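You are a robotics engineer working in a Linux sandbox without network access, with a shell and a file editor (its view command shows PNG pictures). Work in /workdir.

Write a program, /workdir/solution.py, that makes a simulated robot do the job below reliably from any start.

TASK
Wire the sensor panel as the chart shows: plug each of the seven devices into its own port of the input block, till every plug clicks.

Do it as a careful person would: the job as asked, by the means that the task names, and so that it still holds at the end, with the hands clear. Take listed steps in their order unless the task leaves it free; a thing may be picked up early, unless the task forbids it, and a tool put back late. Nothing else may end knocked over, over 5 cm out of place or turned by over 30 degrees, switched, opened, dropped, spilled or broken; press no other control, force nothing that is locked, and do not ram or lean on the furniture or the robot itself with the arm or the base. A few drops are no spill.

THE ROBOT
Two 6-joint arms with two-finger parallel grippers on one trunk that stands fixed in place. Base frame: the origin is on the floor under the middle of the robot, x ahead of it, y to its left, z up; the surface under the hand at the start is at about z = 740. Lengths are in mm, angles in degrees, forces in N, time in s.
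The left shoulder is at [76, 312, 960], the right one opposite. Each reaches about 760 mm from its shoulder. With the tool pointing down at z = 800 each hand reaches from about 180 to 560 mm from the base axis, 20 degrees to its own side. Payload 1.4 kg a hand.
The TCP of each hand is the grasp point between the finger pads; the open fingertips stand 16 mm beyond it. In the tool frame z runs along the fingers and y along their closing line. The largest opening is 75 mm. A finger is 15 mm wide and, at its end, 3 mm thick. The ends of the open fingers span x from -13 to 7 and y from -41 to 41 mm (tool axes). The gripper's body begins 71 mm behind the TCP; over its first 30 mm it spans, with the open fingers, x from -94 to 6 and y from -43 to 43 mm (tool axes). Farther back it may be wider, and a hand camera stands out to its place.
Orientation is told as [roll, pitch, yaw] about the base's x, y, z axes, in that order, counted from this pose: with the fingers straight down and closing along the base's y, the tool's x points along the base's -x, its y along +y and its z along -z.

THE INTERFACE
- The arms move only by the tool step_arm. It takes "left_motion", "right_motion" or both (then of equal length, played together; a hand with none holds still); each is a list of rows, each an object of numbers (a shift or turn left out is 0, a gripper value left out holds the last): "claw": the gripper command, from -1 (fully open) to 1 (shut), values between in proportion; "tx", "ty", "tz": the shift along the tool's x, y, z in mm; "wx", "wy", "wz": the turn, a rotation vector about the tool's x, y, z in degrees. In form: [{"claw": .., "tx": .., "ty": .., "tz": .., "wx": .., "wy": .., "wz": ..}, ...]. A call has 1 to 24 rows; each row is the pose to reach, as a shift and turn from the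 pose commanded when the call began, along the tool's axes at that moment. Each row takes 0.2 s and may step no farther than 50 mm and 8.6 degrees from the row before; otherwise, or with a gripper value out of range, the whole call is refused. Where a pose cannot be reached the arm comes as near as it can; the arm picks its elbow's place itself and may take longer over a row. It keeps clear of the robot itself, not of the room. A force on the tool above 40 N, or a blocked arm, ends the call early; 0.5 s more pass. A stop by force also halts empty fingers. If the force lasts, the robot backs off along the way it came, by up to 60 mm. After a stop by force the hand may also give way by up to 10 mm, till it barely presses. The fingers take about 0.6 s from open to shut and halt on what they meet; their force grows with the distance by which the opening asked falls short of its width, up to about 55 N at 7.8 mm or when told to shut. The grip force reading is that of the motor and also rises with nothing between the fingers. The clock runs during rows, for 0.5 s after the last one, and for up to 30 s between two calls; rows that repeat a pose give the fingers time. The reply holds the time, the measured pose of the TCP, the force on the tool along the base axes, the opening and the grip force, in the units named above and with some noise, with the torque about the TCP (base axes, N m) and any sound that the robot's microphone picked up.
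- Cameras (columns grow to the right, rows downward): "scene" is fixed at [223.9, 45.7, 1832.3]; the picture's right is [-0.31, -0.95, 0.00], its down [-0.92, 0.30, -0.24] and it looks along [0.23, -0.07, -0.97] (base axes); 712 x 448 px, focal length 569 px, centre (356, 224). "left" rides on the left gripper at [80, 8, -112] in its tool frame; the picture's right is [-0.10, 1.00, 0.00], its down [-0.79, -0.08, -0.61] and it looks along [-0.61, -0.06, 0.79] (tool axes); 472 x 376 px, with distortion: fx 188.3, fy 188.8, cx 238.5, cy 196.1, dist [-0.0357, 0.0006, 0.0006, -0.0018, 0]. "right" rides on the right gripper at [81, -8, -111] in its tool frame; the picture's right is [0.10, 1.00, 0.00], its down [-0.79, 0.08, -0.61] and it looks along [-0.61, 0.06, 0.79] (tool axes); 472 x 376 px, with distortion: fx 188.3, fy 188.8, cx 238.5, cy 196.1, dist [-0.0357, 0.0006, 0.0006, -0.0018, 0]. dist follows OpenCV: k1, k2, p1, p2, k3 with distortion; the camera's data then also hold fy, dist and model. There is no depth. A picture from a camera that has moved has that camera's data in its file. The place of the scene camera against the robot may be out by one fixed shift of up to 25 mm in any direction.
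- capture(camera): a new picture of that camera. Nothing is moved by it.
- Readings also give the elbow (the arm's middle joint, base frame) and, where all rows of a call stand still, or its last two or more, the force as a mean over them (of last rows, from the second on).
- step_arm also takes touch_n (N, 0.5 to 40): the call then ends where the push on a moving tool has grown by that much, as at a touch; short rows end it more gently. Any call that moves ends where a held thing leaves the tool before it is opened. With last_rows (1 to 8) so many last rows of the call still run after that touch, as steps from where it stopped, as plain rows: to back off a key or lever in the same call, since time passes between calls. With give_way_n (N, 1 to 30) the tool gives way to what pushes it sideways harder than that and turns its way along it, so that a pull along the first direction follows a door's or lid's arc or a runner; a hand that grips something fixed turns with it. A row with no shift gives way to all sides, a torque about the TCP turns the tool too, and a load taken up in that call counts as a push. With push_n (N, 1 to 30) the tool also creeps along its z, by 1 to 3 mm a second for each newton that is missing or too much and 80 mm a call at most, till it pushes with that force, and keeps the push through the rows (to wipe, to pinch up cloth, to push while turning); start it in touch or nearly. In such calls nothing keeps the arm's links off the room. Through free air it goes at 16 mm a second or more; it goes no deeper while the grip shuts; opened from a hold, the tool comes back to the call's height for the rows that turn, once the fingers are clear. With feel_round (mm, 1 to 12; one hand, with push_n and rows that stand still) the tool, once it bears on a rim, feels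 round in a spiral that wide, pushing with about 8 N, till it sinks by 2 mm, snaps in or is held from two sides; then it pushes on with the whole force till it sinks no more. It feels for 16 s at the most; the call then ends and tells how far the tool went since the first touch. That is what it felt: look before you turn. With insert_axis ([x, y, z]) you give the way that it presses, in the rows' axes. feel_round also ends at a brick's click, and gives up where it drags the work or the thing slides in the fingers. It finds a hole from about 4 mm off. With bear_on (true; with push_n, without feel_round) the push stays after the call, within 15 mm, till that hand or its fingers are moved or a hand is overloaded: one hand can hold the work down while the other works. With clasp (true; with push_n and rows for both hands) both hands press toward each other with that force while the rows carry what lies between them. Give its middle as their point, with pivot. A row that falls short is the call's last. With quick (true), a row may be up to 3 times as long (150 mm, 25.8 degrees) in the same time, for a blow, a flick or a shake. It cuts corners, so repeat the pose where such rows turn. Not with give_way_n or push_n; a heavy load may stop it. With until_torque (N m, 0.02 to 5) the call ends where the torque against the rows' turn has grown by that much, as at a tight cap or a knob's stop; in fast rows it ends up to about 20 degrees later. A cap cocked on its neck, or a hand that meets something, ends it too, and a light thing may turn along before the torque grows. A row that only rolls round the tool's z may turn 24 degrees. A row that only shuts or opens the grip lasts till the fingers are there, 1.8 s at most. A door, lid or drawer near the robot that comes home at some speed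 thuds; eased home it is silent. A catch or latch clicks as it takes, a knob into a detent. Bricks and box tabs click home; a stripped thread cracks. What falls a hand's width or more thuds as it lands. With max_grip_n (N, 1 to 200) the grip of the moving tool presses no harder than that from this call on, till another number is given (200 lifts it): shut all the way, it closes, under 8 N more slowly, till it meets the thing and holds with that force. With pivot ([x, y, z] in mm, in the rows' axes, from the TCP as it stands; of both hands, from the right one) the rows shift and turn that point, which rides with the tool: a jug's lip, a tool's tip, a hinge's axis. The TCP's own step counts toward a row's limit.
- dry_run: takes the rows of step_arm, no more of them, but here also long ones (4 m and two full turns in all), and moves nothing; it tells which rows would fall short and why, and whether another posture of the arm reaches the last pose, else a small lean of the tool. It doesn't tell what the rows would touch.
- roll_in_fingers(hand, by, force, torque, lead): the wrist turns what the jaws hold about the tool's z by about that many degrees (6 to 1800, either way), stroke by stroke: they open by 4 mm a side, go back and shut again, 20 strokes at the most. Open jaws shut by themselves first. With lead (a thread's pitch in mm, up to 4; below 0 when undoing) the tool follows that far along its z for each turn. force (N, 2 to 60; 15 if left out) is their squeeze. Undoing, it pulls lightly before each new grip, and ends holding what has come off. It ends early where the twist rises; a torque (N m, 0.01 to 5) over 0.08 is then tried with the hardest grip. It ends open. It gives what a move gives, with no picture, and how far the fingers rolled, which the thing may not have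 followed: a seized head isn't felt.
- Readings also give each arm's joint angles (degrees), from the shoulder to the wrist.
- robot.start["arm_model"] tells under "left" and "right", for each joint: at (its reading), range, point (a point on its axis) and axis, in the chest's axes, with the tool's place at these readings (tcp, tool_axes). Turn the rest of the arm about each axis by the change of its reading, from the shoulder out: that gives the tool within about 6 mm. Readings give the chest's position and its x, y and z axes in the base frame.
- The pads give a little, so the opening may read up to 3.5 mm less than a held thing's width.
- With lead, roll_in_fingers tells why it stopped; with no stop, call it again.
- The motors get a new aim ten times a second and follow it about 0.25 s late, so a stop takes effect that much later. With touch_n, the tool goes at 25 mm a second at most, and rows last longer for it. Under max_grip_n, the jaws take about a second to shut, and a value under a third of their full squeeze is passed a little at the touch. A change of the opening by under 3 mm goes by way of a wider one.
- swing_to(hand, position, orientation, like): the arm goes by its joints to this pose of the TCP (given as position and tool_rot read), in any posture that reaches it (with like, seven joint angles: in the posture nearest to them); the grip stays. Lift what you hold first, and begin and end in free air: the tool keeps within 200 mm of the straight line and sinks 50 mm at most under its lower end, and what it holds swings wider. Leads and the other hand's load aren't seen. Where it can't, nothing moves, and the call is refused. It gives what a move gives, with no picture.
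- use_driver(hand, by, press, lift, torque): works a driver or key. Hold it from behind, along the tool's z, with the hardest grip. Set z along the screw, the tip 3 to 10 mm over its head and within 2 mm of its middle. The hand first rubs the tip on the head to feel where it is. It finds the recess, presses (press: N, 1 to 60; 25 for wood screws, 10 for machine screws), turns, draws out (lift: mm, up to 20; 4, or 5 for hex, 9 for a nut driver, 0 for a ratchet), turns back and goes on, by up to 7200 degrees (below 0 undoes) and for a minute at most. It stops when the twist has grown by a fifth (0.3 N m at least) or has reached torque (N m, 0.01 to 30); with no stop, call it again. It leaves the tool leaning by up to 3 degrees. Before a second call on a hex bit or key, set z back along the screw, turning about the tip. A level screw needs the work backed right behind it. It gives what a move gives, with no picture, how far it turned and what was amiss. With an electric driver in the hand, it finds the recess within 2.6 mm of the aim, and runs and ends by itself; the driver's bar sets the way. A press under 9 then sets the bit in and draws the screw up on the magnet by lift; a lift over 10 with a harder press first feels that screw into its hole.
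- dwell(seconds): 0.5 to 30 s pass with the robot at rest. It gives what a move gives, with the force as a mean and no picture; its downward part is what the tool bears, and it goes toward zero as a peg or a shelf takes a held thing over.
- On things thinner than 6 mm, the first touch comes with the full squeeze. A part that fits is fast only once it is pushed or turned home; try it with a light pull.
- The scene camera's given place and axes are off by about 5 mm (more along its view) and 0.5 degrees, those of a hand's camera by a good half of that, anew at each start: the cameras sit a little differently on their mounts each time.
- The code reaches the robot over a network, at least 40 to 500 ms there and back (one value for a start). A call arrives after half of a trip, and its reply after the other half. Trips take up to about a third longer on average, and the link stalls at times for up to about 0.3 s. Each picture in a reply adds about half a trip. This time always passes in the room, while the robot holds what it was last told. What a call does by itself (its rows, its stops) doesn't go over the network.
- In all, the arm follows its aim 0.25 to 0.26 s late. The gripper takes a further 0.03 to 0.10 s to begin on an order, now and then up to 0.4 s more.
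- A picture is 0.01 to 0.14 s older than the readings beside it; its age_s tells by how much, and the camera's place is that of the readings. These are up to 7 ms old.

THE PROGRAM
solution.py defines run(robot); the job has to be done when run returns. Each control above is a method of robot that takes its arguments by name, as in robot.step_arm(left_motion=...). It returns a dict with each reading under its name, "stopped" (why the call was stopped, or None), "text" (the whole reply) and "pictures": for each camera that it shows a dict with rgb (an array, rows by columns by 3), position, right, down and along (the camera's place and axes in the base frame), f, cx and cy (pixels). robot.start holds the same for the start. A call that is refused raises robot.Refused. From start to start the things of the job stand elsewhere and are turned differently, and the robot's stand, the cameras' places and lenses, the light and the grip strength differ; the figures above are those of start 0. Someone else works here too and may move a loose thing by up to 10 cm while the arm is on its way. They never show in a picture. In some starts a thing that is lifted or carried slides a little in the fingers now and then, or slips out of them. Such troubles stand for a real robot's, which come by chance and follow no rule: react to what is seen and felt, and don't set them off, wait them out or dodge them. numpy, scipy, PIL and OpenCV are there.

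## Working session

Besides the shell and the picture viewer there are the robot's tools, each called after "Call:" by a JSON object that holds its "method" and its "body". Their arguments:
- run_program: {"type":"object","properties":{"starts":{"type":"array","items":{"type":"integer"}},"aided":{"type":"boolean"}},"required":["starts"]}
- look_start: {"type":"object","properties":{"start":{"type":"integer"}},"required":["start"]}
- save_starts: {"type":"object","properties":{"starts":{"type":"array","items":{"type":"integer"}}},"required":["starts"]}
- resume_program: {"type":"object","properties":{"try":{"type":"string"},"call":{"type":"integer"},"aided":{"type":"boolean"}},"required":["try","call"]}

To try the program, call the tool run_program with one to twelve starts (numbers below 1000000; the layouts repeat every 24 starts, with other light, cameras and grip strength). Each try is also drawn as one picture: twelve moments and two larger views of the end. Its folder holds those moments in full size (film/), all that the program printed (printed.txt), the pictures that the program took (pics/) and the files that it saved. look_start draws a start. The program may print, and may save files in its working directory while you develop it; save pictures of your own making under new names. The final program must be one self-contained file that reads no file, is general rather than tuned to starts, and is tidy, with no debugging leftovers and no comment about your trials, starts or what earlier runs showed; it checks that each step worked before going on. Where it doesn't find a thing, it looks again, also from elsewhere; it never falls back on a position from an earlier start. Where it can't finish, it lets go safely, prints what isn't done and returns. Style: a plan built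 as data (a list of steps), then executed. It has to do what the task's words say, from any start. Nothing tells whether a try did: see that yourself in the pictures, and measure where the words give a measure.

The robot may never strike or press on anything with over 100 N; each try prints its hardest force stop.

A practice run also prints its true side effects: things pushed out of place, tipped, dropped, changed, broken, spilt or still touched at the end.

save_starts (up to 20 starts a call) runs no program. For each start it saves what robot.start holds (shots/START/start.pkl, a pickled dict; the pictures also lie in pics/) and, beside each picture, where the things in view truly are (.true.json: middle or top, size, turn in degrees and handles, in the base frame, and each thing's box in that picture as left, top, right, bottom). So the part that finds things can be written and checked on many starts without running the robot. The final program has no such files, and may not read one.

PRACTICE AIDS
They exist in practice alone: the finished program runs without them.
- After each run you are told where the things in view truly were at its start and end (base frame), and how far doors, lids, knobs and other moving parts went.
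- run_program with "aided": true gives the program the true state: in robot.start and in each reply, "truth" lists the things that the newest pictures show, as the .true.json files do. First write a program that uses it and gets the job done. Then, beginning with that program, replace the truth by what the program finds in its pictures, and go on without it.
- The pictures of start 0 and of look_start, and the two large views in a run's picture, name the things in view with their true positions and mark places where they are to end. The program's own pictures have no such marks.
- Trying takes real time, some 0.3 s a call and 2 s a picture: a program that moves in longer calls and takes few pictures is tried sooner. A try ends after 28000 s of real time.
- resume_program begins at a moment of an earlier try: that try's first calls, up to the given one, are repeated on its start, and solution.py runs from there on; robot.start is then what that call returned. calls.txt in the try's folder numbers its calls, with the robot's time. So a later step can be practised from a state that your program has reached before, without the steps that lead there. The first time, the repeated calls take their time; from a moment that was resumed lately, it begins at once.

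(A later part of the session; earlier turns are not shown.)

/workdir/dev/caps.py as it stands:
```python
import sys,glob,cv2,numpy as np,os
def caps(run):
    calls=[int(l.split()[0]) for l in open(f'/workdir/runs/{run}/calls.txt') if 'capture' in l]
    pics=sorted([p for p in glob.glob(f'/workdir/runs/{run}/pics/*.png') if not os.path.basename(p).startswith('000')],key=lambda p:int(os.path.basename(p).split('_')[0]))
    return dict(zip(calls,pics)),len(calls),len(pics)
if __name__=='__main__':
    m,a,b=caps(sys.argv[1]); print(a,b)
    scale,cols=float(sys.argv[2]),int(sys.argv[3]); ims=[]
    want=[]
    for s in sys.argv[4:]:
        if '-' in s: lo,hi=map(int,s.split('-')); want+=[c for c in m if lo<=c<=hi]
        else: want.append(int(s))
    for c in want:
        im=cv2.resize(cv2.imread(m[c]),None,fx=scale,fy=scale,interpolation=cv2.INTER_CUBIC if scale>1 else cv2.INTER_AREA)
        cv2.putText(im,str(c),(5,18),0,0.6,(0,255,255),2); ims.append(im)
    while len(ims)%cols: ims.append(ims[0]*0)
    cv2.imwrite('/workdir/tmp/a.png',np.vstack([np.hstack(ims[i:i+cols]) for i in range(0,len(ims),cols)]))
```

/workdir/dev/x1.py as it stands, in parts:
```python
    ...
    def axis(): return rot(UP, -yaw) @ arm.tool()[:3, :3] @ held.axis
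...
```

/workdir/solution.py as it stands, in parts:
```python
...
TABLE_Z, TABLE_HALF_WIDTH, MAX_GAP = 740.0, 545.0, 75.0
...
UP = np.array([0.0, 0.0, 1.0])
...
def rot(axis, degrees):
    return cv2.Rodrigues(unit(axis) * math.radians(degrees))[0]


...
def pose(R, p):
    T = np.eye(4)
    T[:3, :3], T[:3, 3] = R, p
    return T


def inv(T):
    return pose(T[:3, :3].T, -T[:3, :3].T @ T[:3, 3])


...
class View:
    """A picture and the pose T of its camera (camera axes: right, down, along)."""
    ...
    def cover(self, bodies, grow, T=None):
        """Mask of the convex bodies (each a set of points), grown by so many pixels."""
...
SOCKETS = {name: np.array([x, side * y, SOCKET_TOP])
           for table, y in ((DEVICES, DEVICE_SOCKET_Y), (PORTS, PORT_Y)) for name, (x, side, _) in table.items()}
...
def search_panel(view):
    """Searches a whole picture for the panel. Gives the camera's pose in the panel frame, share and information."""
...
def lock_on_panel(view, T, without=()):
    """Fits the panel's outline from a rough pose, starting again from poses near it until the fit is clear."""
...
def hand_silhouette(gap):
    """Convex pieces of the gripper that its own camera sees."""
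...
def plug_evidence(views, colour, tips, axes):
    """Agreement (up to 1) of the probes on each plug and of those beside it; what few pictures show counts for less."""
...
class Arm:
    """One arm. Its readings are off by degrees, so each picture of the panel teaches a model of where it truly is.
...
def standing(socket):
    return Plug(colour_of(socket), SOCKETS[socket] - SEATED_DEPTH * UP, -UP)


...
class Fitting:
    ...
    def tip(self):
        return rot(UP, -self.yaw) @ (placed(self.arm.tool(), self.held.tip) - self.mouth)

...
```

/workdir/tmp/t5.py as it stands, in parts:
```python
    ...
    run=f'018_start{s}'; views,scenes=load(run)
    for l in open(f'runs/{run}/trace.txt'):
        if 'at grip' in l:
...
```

View /workdir/tmp/a.png

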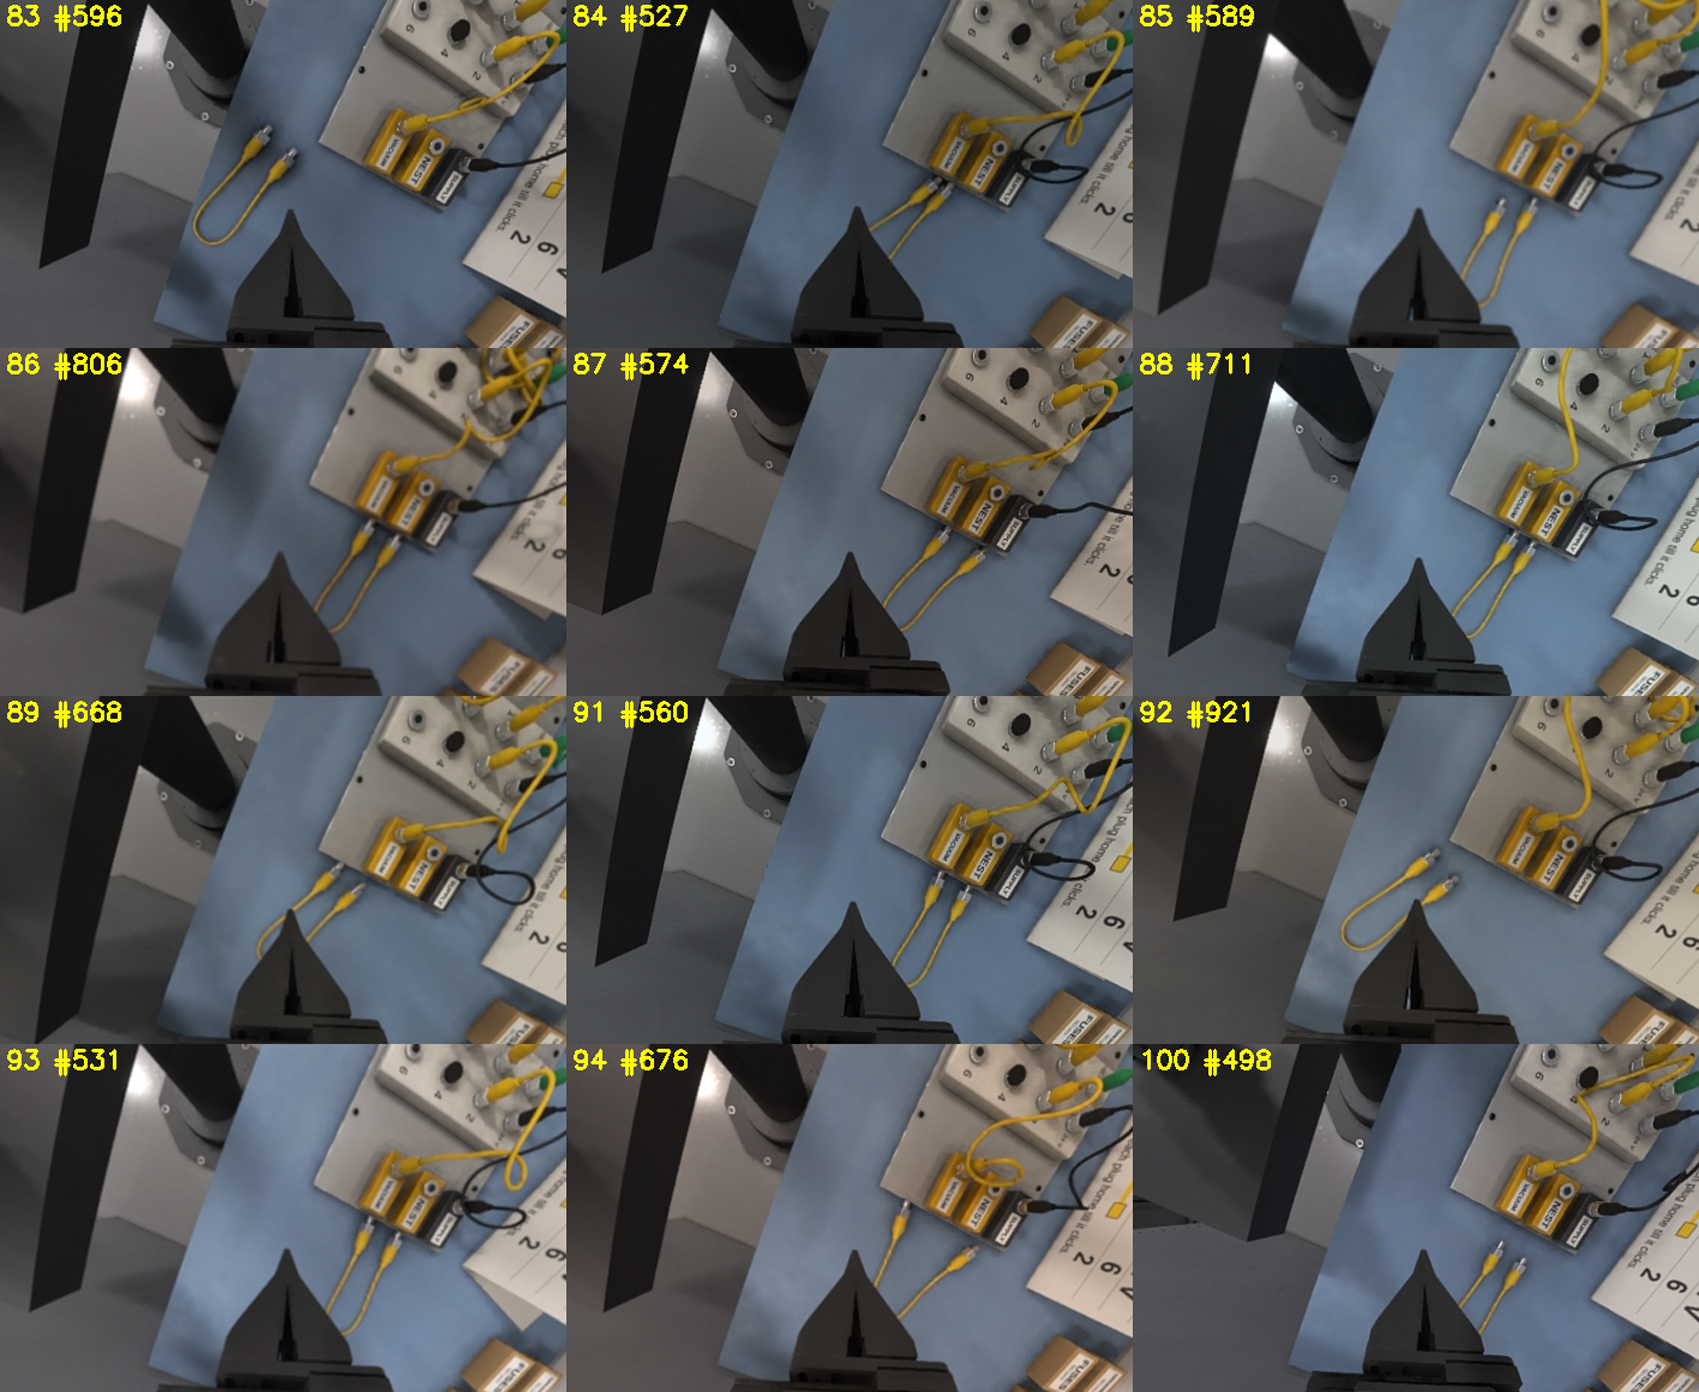

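```bash
cd /workdir && python3 dev/caps.py 038_start85 1.3 3 696-708; cp tmp/a.png tmp/b.png;  python3 dev/caps.py 038_start85 0.5 8 709-900
```

```text
314 314
314 314
```

View /workdir/tmp/b.png

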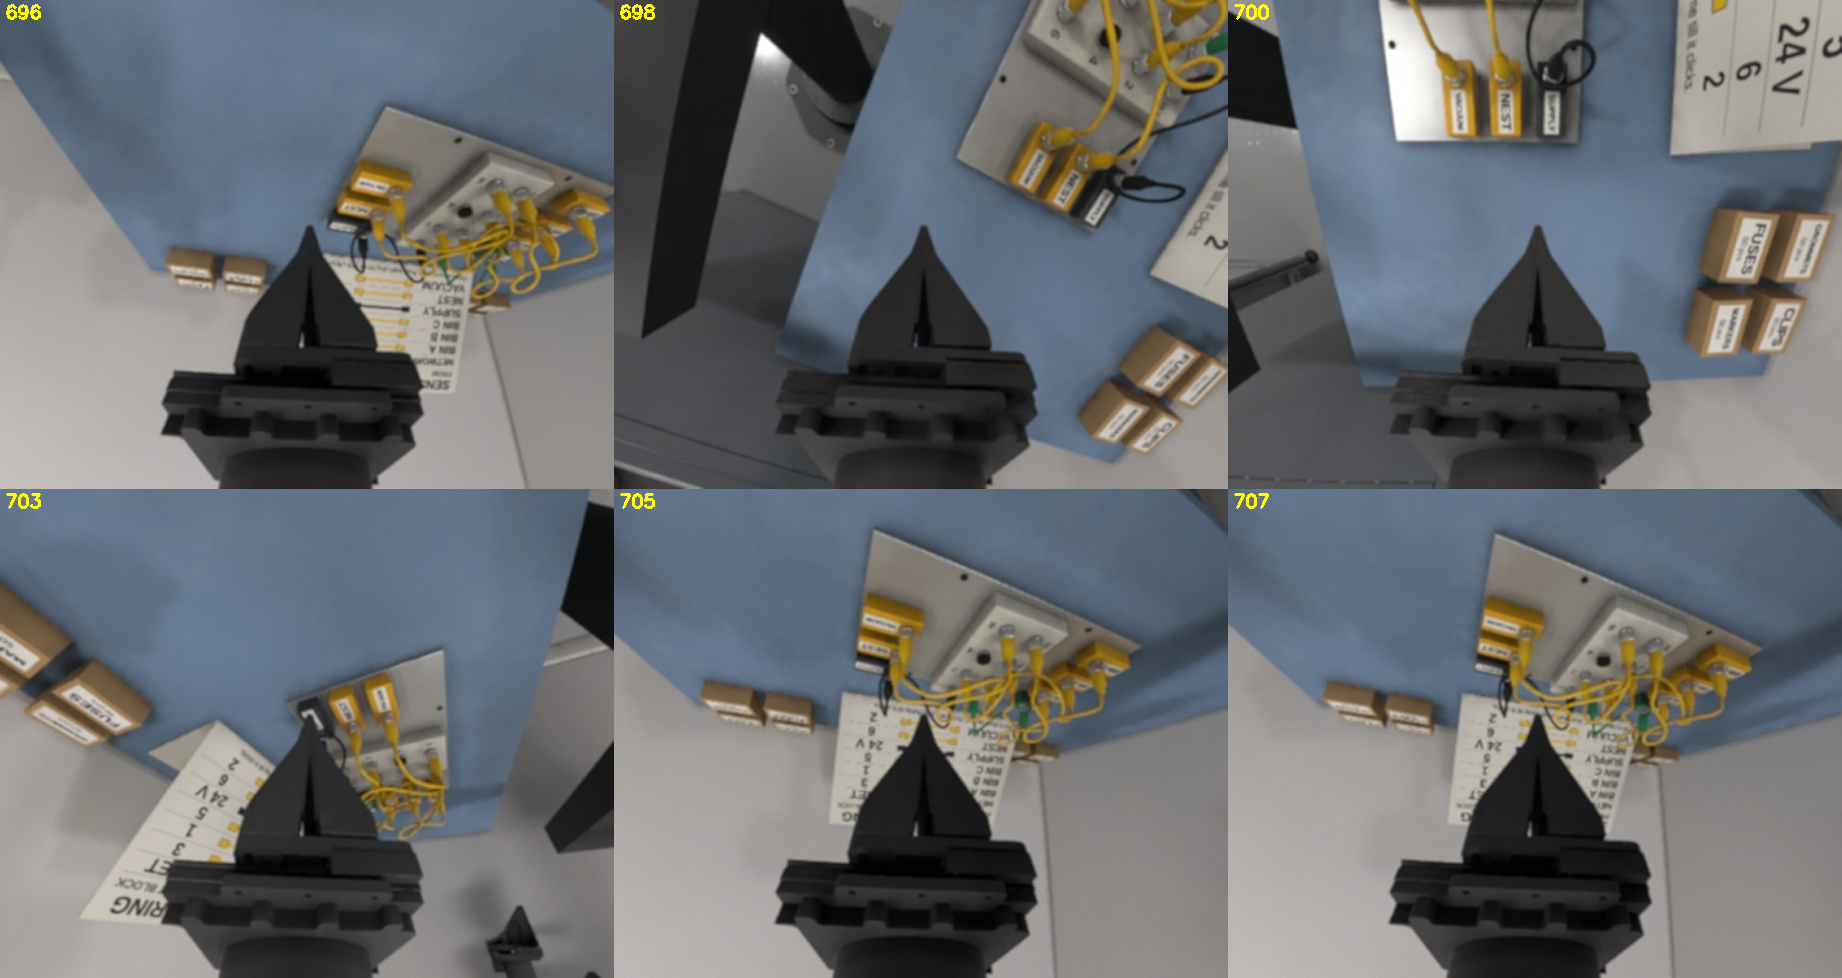

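View /workdir/tmp/a.png

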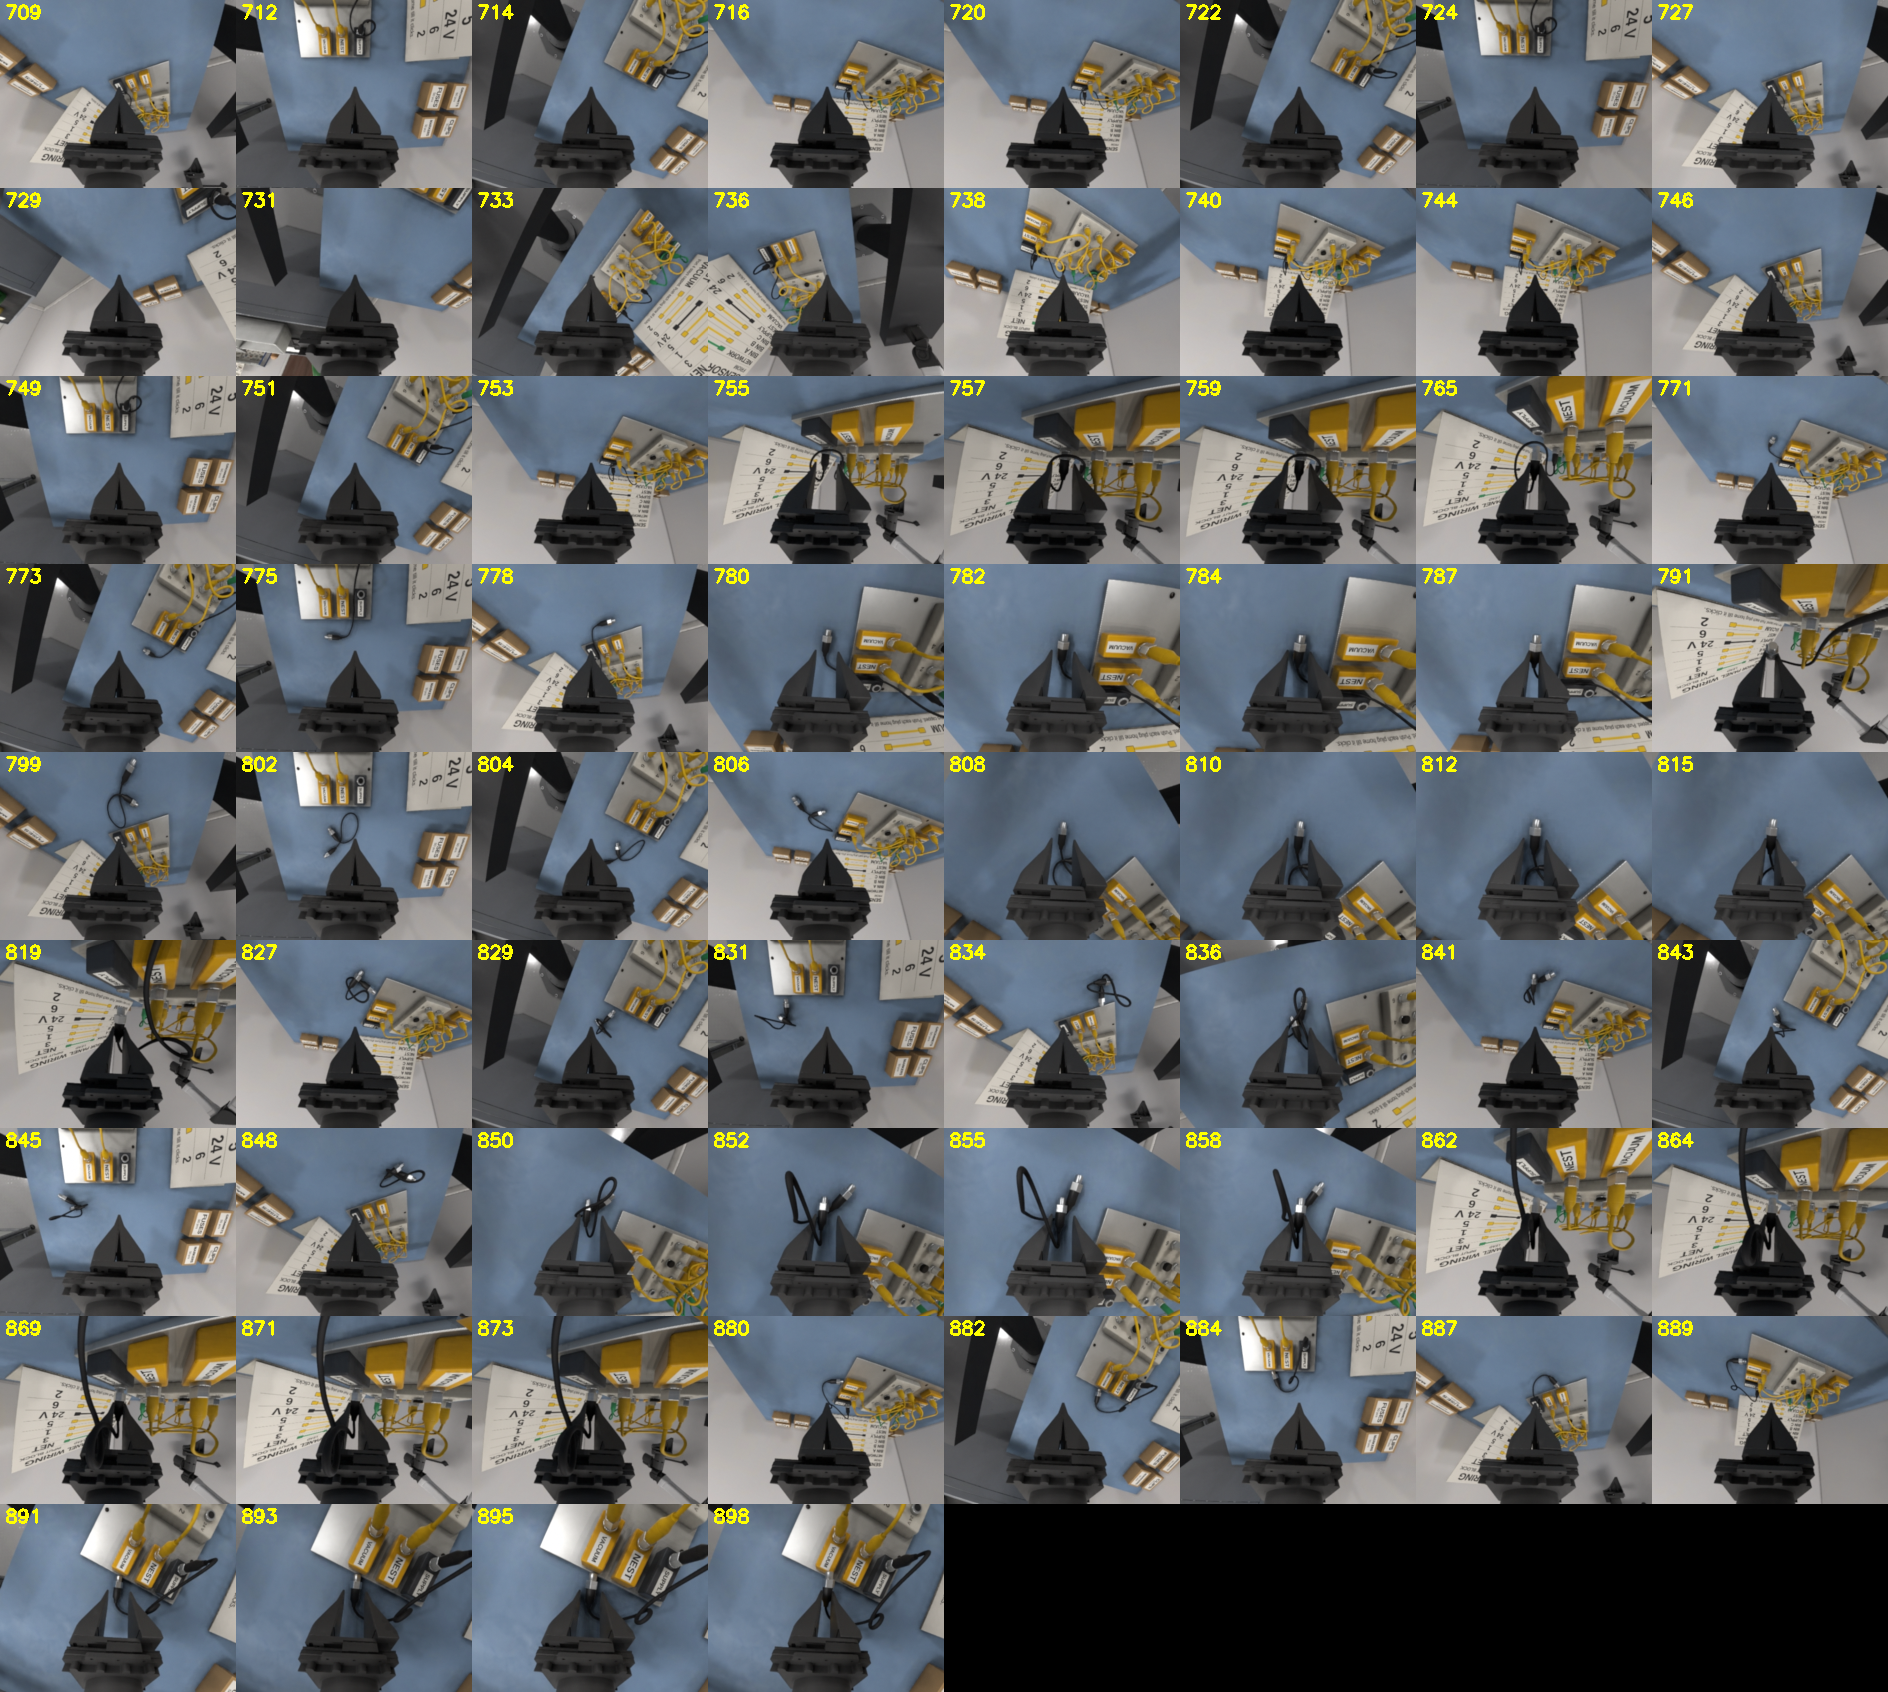

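```bash
cd /workdir && grep -H 'DOUBT' runs/0{29,30,31,32,33,35,36}_*/trace.txt 2>/dev/null | sed 's#runs/##; s#/trace.txt##' | cut -c1-120; echo; grep -c 'pop' runs/0{32,33,35,36}_*/trace.txt | grep -v ':0' | tr '\n' ' '
cat > tmp/miss.py <<'EOF'
import sys,glob,json,os,itertools,pickle
sys.path[:0]=['/workdir','/workdir/dev']
from solution import *
from caps import caps
def load(p):
    d=json.load(open(p[:-3]+'json')); d['rgb']=cv2.imread(p)[...,::-1]; return View(d)
st=pickle.load(open(sorted(glob.glob('/workdir/shots/*/start.pkl'))[0],'rb'))
class R: start=st
mount={s:Arm(R,s).mount for s in ('left','right')}
out={}
for d in sorted(glob.glob('/workdir/runs/038_*')):
    m,_,_=caps(os.path.basename(d))
    blocks=[(k,[c for c,_ in g]) for k,g in itertools.groupby(m.items(),key=lambda cp:'right' if 'right' in cp[1] else 'left')]
    if len(blocks)!=10: continue
    for tag,i in (('empty',2),('empty',3),('full',8),('full',9)):
        side,b=blocks[i]
        v0=load(m[blocks[i%2][1][0]]); T,share,_=search_panel(v0); panel=v0.told@inv(T)
        base=inv(pose(rot(UP,math.degrees(math.atan2(panel[1,0],panel[0,0]))),[*panel[:2,3],TABLE_Z]))
        views=[]
        for c in b[:4+(tag=='full')]:
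            v=load(m[c]); v.blind=v.cover(hand_silhouette(0),5,mount[side]); v.table_level=v.table_level or 120
            v.T,share,_=lock_on_panel(v,base@v.told,list(SOCKETS)*(tag=='full')); v.share=share; views.append(v)
        out[d[-3:],tag,side]=views
        row=[]
        for s in SOCKETS:
            if (SOCKETS[s][1]>0)==(side=='left'):
                p=standing(s); e=plug_evidence(views,p.colour,p.tip[None],p.axis[None])[0,0]; y=plug_evidence(views,'yellow',p.tip[None],p.axis[None])[0,0]
                row.append(f'{s} {e:.2f}'+(f'(y {y:.2f})' if p.colour!='yellow' else ''))
        for v in views: v.tints={}
        print(d[-3:],tag,side,[round(v.share,1) for v in views],' | '.join(row),flush=True)
EOF
python3 tmp/miss.py | sort -k2,3
```

```text
030_start2:#75 t134 c19 DOUBT {'BIN A'} empty []
030_start2:#204 t399 c70 DOUBT {'3'} empty []
030_start3:#75 t125 c20 DOUBT {'BIN A'} empty []
030_start3:#174 t293 c42 DOUBT {'3'} empty []
030_start4:#82 t141 c23 DOUBT {'NEST'} empty []
030_start4:#170 t310 c53 DOUBT {'6'} empty []
030_start4:#219 t401 c71 DOUBT {'6'} empty []
030_start7:#75 t132 c23 DOUBT {'NEST'} empty []
030_start7:#159 t292 c51 DOUBT {'6'} empty []
031_start24:#468 t1114 c187 DOUBT {'BIN A'} empty []
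031_start24:#498 t1204 c202 DOUBT {'BIN B'} empty []
031_start24:#547 t1314 c217 DOUBT {'BIN B'} empty ['1']
031_start24:#580 t1394 c230 DOUBT {'BIN B'} empty []
031_start24:#619 t1485 c243 DOUBT {'BIN B'} empty []
031_start24:#658 t1578 c255 DOUBT {'BIN B'} empty []
031_start24:#726 t1739 c270 DOUBT {'BIN B'} empty []
031_start24:#793 t1883 c284 DOUBT {'BIN B'} empty []
031_start24:#837 t1980 c295 DOUBT {'BIN B'} empty []
031_start24:#874 t2069 c309 DOUBT {'BIN B'} empty []
031_start28:#325 t717 c123 DOUBT {'VACUUM'} empty ['VACUUM']
031_start28:#358 t793 c134 DOUBT {'VACUUM'} empty ['VACUUM']
031_start30:#259 t598 c93 DOUBT {'NETWORK'} empty []
031_start34:#491 t1216 c184 DOUBT {'BIN C'} empty []
032_start37:#429 t956 c162 DOUBT {'BIN B'} empty []
032_start37:#549 t1224 c211 DOUBT {'BIN B'} empty []
032_start44:#559 t1202 c218 DOUBT {'BIN A'} empty []
032_start44:#693 t1462 c265 DOUBT {'BIN A'} empty []
032_start46:#409 t844 c165 DOUBT set() empty ['BIN B']
033_start48:#290 t687 c145 DOUBT {'SUPPLY'} empty []
033_start49:#590 t1465 c251 DOUBT {'BIN C'} empty []
033_start49:#663 t1644 c277 DOUBT {'BIN C'} empty []
033_start49:#739 t1823 c301 DOUBT {'BIN C'} empty []
035_start60:#634 t1387 c242 DOUBT {'BIN C'} empty []
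035_start61:#369 t866 c144 DOUBT {'BIN B'} empty []
036_start73:#908 t2021 c382 DOUBT {'BIN C'} empty []
036_start77:#418 t921 c217 DOUBT {'VACUUM'} empty ['VACUUM']
036_start90:#445 t915 c156 DOUBT {'2'} empty ['2']
036_start90:#458 t943 c162 DOUBT {'VACUUM'} empty []
036_start90:#878 t1881 c334 DOUBT {'BIN C'} empty []

runs/032_start37/trace.txt:2 runs/032_start44/trace.txt:2 runs/032_start46/trace.txt:1 runs/033_start48/trace.txt:1 runs/033_start49/trace.txt:3 runs/035_start60/trace.txt:1 runs/035_start61/trace.txt:1 runs/036_start73/trace.txt:1 runs/036_start90/trace.txt:2 100 empty left [0.7, 0.8, 0.9, 0.7] NETWORK -0.88(y -0.91) | BIN A -0.89 | BIN B -0.88 | BIN C -0.89 | NET -0.87(y -0.87) | 1 -0.90 | 3 -0.90 | 5 -0.88
t83 empty left [0.7, 0.8, 0.9, 0.7] NETWORK -0.88(y -0.91) | BIN A -0.90 | BIN B -0.89 | BIN C -0.89 | NET -0.86(y -0.87) | 1 -0.91 | 3 -0.90 | 5 -0.87
t84 empty left [0.8, 0.8, 0.9, 0.7] NETWORK -0.85(y -0.91) | BIN A -0.87 | BIN B -0.86 | BIN C -0.87 | NET -0.85(y -0.86) | 1 -0.85 | 3 -0.83 | 5 -0.83
t85 empty left [0.7, 0.8, 0.9, 0.8] NETWORK -0.88(y -0.91) | BIN A -0.89 | BIN B -0.88 | BIN C -0.89 | NET -0.87(y -0.86) | 1 -0.87 | 3 -0.86 | 5 -0.86
t87 empty left [0.7, 0.8, 0.9, 0.8] NETWORK -0.84(y -0.91) | BIN A -0.88 | BIN B -0.88 | BIN C -0.89 | NET -0.84(y -0.87) | 1 -0.89 | 3 -0.88 | 5 -0.88
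t88 empty left [0.8, 0.5, 0.9, 0.8] NETWORK -0.85(y -0.91) | BIN A -0.86 | BIN B -0.85 | BIN C -0.88 | NET -0.84(y -0.85) | 1 -0.83 | 3 -0.82 | 5 -0.81
t89 empty left [0.7, 0.8, 0.7, 0.8] NETWORK -0.86(y -0.90) | BIN A -0.86 | BIN B -0.83 | BIN C -0.85 | NET -0.84(y -0.86) | 1 -0.85 | 3 -0.84 | 5 -0.83
t91 empty left [0.8, 0.8, 0.9, 0.8] NETWORK -0.88(y -0.90) | BIN A -0.85 | BIN B -0.85 | BIN C -0.86 | NET -0.86(y -0.84) | 1 -0.83 | 3 -0.82 | 5 -0.81
t92 empty left [0.8, 0.8, 0.9, 0.8] NETWORK -0.82(y -0.90) | BIN A -0.83 | BIN B -0.81 | BIN C -0.84 | NET -0.82(y -0.85) | 1 -0.80 | 3 -0.78 | 5 -0.77
t93 empty left [0.8, 0.8, 0.9, 0.8] NETWORK -0.85(y -0.91) | BIN A -0.85 | BIN B -0.84 | BIN C -0.86 | NET -0.86(y -0.85) | 1 -0.82 | 3 -0.80 | 5 -0.81
t94 empty left [0.7, 0.8, 0.9, 0.8] NETWORK -0.88(y -0.91) | BIN A -0.90 | BIN B -0.89 | BIN C -0.90 | NET -0.86(y -0.87) | 1 -0.90 | 3 -0.90 | 5 -0.89
100 empty right [0.7, 0.8, 1.0, 0.8] SUPPLY -0.87(y -0.91) | NEST -0.89 | VACUUM -0.88 | 24 V -0.86(y -0.87) | 2 -0.90 | 6 -0.87
t83 empty right [0.7, 0.8, 0.8, 0.8] SUPPLY -0.88(y -0.91) | NEST -0.89 | VACUUM -0.89 | 24 V -0.87(y -0.87) | 2 -0.90 | 6 -0.87
t84 empty right [0.7, 0.8, 0.7, 0.8] SUPPLY -0.88(y -0.91) | NEST -0.90 | VACUUM -0.89 | 24 V -0.86(y -0.87) | 2 -0.91 | 6 -0.88
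t85 empty right [0.7, 0.7, 0.8, 0.7] SUPPLY -0.88(y -0.91) | NEST -0.89 | VACUUM -0.88 | 24 V -0.86(y -0.87) | 2 -0.90 | 6 -0.85
t87 empty right [0.7, 0.8, 1.0, 0.8] SUPPLY -0.87(y -0.90) | NEST -0.82 | VACUUM -0.82 | 24 V -0.86(y -0.85) | 2 -0.79 | 6 -0.76
t88 empty right [0.7, 0.8, 1.0, 0.8] SUPPLY -0.88(y -0.91) | NEST -0.90 | VACUUM -0.89 | 24 V -0.87(y -0.87) | 2 -0.91 | 6 -0.89
t89 empty right [0.7, 0.7, 0.8, 0.7] SUPPLY -0.87(y -0.91) | NEST -0.85 | VACUUM -0.85 | 24 V -0.85(y -0.86) | 2 -0.83 | 6 -0.83
t91 empty right [0.7, 0.8, 0.7, 0.8] SUPPLY -0.87(y -0.91) | NEST -0.89 | VACUUM -0.88 | 24 V -0.86(y -0.87) | 2 -0.90 | 6 -0.86
t92 empty right [0.7, 0.8, 1.0, 0.8] SUPPLY -0.88(y -0.89) | NEST -0.80 | VACUUM -0.79 | 24 V -0.86(y -0.85) | 2 -0.78 | 6 -0.74
t93 empty right [0.7, 0.7, 0.9, 0.7] SUPPLY -0.87(y -0.91) | NEST -0.89 | VACUUM -0.88 | 24 V -0.87(y -0.87) | 2 -0.89 | 6 -0.85
t94 empty right [0.7, 0.8, 0.8, 0.8] SUPPLY -0.87(y -0.87) | NEST -0.78 | VACUUM -0.79 | 24 V -0.85(y -0.81) | 2 -0.75 | 6 -0.73
100 full left [0.6, 0.7, 0.8, 0.6, 0.5] NETWORK 0.27(y -0.84) | BIN A 0.71 | BIN B 0.70 | BIN C 0.51 | NET -0.57(y -0.09) | 1 0.54 | 3 0.44 | 5 0.39
t83 full left [0.6, 0.7, 0.8, 0.6, 0.5] NETWORK 0.25(y -0.87) | BIN A 0.66 | BIN B 0.56 | BIN C 0.60 | NET -0.24(y -0.16) | 1 0.39 | 3 0.64 | 5 0.68
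t84 full left [0.6, 0.7, 0.8, 0.6, 0.6] NETWORK 0.41(y -0.73) | BIN A 0.74 | BIN B 0.60 | BIN C 0.63 | NET -0.39(y 0.01) | 1 0.57 | 3 0.66 | 5 0.76
t85 full left [0.6, 0.7, 0.8, 0.6, 0.5] NETWORK 0.42(y -0.81) | BIN A 0.75 | BIN B 0.70 | BIN C 0.62 | NET -0.24(y -0.12) | 1 0.69 | 3 0.81 | 5 0.61
t87 full left [0.6, 0.7, 0.8, 0.7, 0.5] NETWORK 0.53(y -0.79) | BIN A 0.74 | BIN B 0.66 | BIN C 0.64 | NET -0.36(y 0.10) | 1 0.76 | 3 0.66 | 5 0.62
t88 full left [0.6, 0.5, 0.8, 0.7, 0.6] NETWORK 0.01(y -0.82) | BIN A 0.26 | BIN B 0.08 | BIN C 0.15 | NET -0.67(y 0.01) | 1 0.54 | 3 0.56 | 5 0.67
t89 full left [0.6, 0.7, 0.8, 0.6, 0.6] NETWORK 0.15(y -0.76) | BIN A 0.71 | BIN B 0.66 | BIN C 0.67 | NET 0.16(y -0.65) | 1 0.66 | 3 0.58 | 5 0.69
t91 full left [0.6, 0.7, 0.8, 0.7, 0.6] NETWORK 0.35(y -0.73) | BIN A 0.83 | BIN B 0.78 | BIN C 0.66 | NET -0.22(y -0.06) | 1 0.83 | 3 0.77 | 5 0.75
t92 full left [0.6, 0.7, 0.8, 0.6, 0.5] NETWORK 0.23(y -0.79) | BIN A 0.66 | BIN B 0.70 | BIN C 0.67 | NET -0.24(y 0.01) | 1 0.73 | 3 0.68 | 5 0.63
t93 full left [0.6, 0.7, 0.8, 0.7, 0.6] NETWORK 0.40(y -0.77) | BIN A 0.75 | BIN B 0.73 | BIN C 0.62 | NET -0.51(y 0.00) | 1 0.68 | 3 0.70 | 5 0.71
t94 full left [0.6, 0.8, 0.8, 0.7, 0.6] NETWORK 0.37(y -0.79) | BIN A 0.78 | BIN B 0.71 | BIN C 0.60 | NET 0.04(y -0.39) | 1 0.69 | 3 0.71 | 5 0.63
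100 full right [0.5, 0.7, 0.9, 0.6, 0.5] SUPPLY 0.46(y -0.72) | NEST 0.78 | VACUUM 0.63 | 24 V 0.50(y -0.90) | 2 0.72 | 6 0.53
t83 full right [0.5, 0.7, 0.7, 0.7, 0.6] SUPPLY 0.53(y -0.83) | NEST 0.72 | VACUUM 0.69 | 24 V -0.18(y -0.12) | 2 0.70 | 6 0.60
t84 full right [0.5, 0.7, 0.8, 0.7, 0.5] SUPPLY 0.48(y -0.83) | NEST 0.71 | VACUUM 0.64 | 24 V 0.04(y -0.58) | 2 0.70 | 6 0.56
t85 full right [0.5, 0.6, 0.8, 0.6, 0.5] SUPPLY 0.30(y -0.82) | NEST 0.67 | VACUUM 0.54 | 24 V -0.66(y 0.28) | 2 0.58 | 6 0.33
t87 full right [0.6, 0.7, 0.8, 0.7, 0.6] SUPPLY 0.62(y -0.72) | NEST 0.76 | VACUUM 0.71 | 24 V -0.01(y -0.18) | 2 0.77 | 6 0.72
t88 full right [0.6, 0.7, 0.9, 0.7, 0.5] SUPPLY 0.52(y -0.83) | NEST 0.70 | VACUUM 0.54 | 24 V -0.22(y 0.02) | 2 0.69 | 6 0.62
t89 full right [0.5, 0.7, 0.7, 0.7, 0.5] SUPPLY 0.45(y -0.74) | NEST 0.77 | VACUUM 0.69 | 24 V -0.08(y -0.19) | 2 0.66 | 6 0.50
t91 full right [0.5, 0.7, 0.8, 0.7, 0.6] SUPPLY 0.62(y -0.80) | NEST 0.78 | VACUUM 0.70 | 24 V -0.27(y 0.13) | 2 0.74 | 6 0.73
t92 full right [0.5, 0.7, 0.9, 0.7, 0.6] SUPPLY 0.26(y -0.50) | NEST 0.81 | VACUUM 0.76 | 24 V 0.38(y -0.85) | 2 0.80 | 6 0.75
t93 full right [0.5, 0.6, 0.8, 0.7, 0.5] SUPPLY 0.40(y -0.79) | NEST 0.69 | VACUUM 0.62 | 24 V -0.05(y -0.38) | 2 0.68 | 6 0.45
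t94 full right [0.6, 0.7, 0.8, 0.7, 0.6] SUPPLY 0.40(y -0.35) | NEST 0.81 | VACUUM 0.73 | 24 V 0.13(y -0.46) | 2 0.78 | 6 0.70
```

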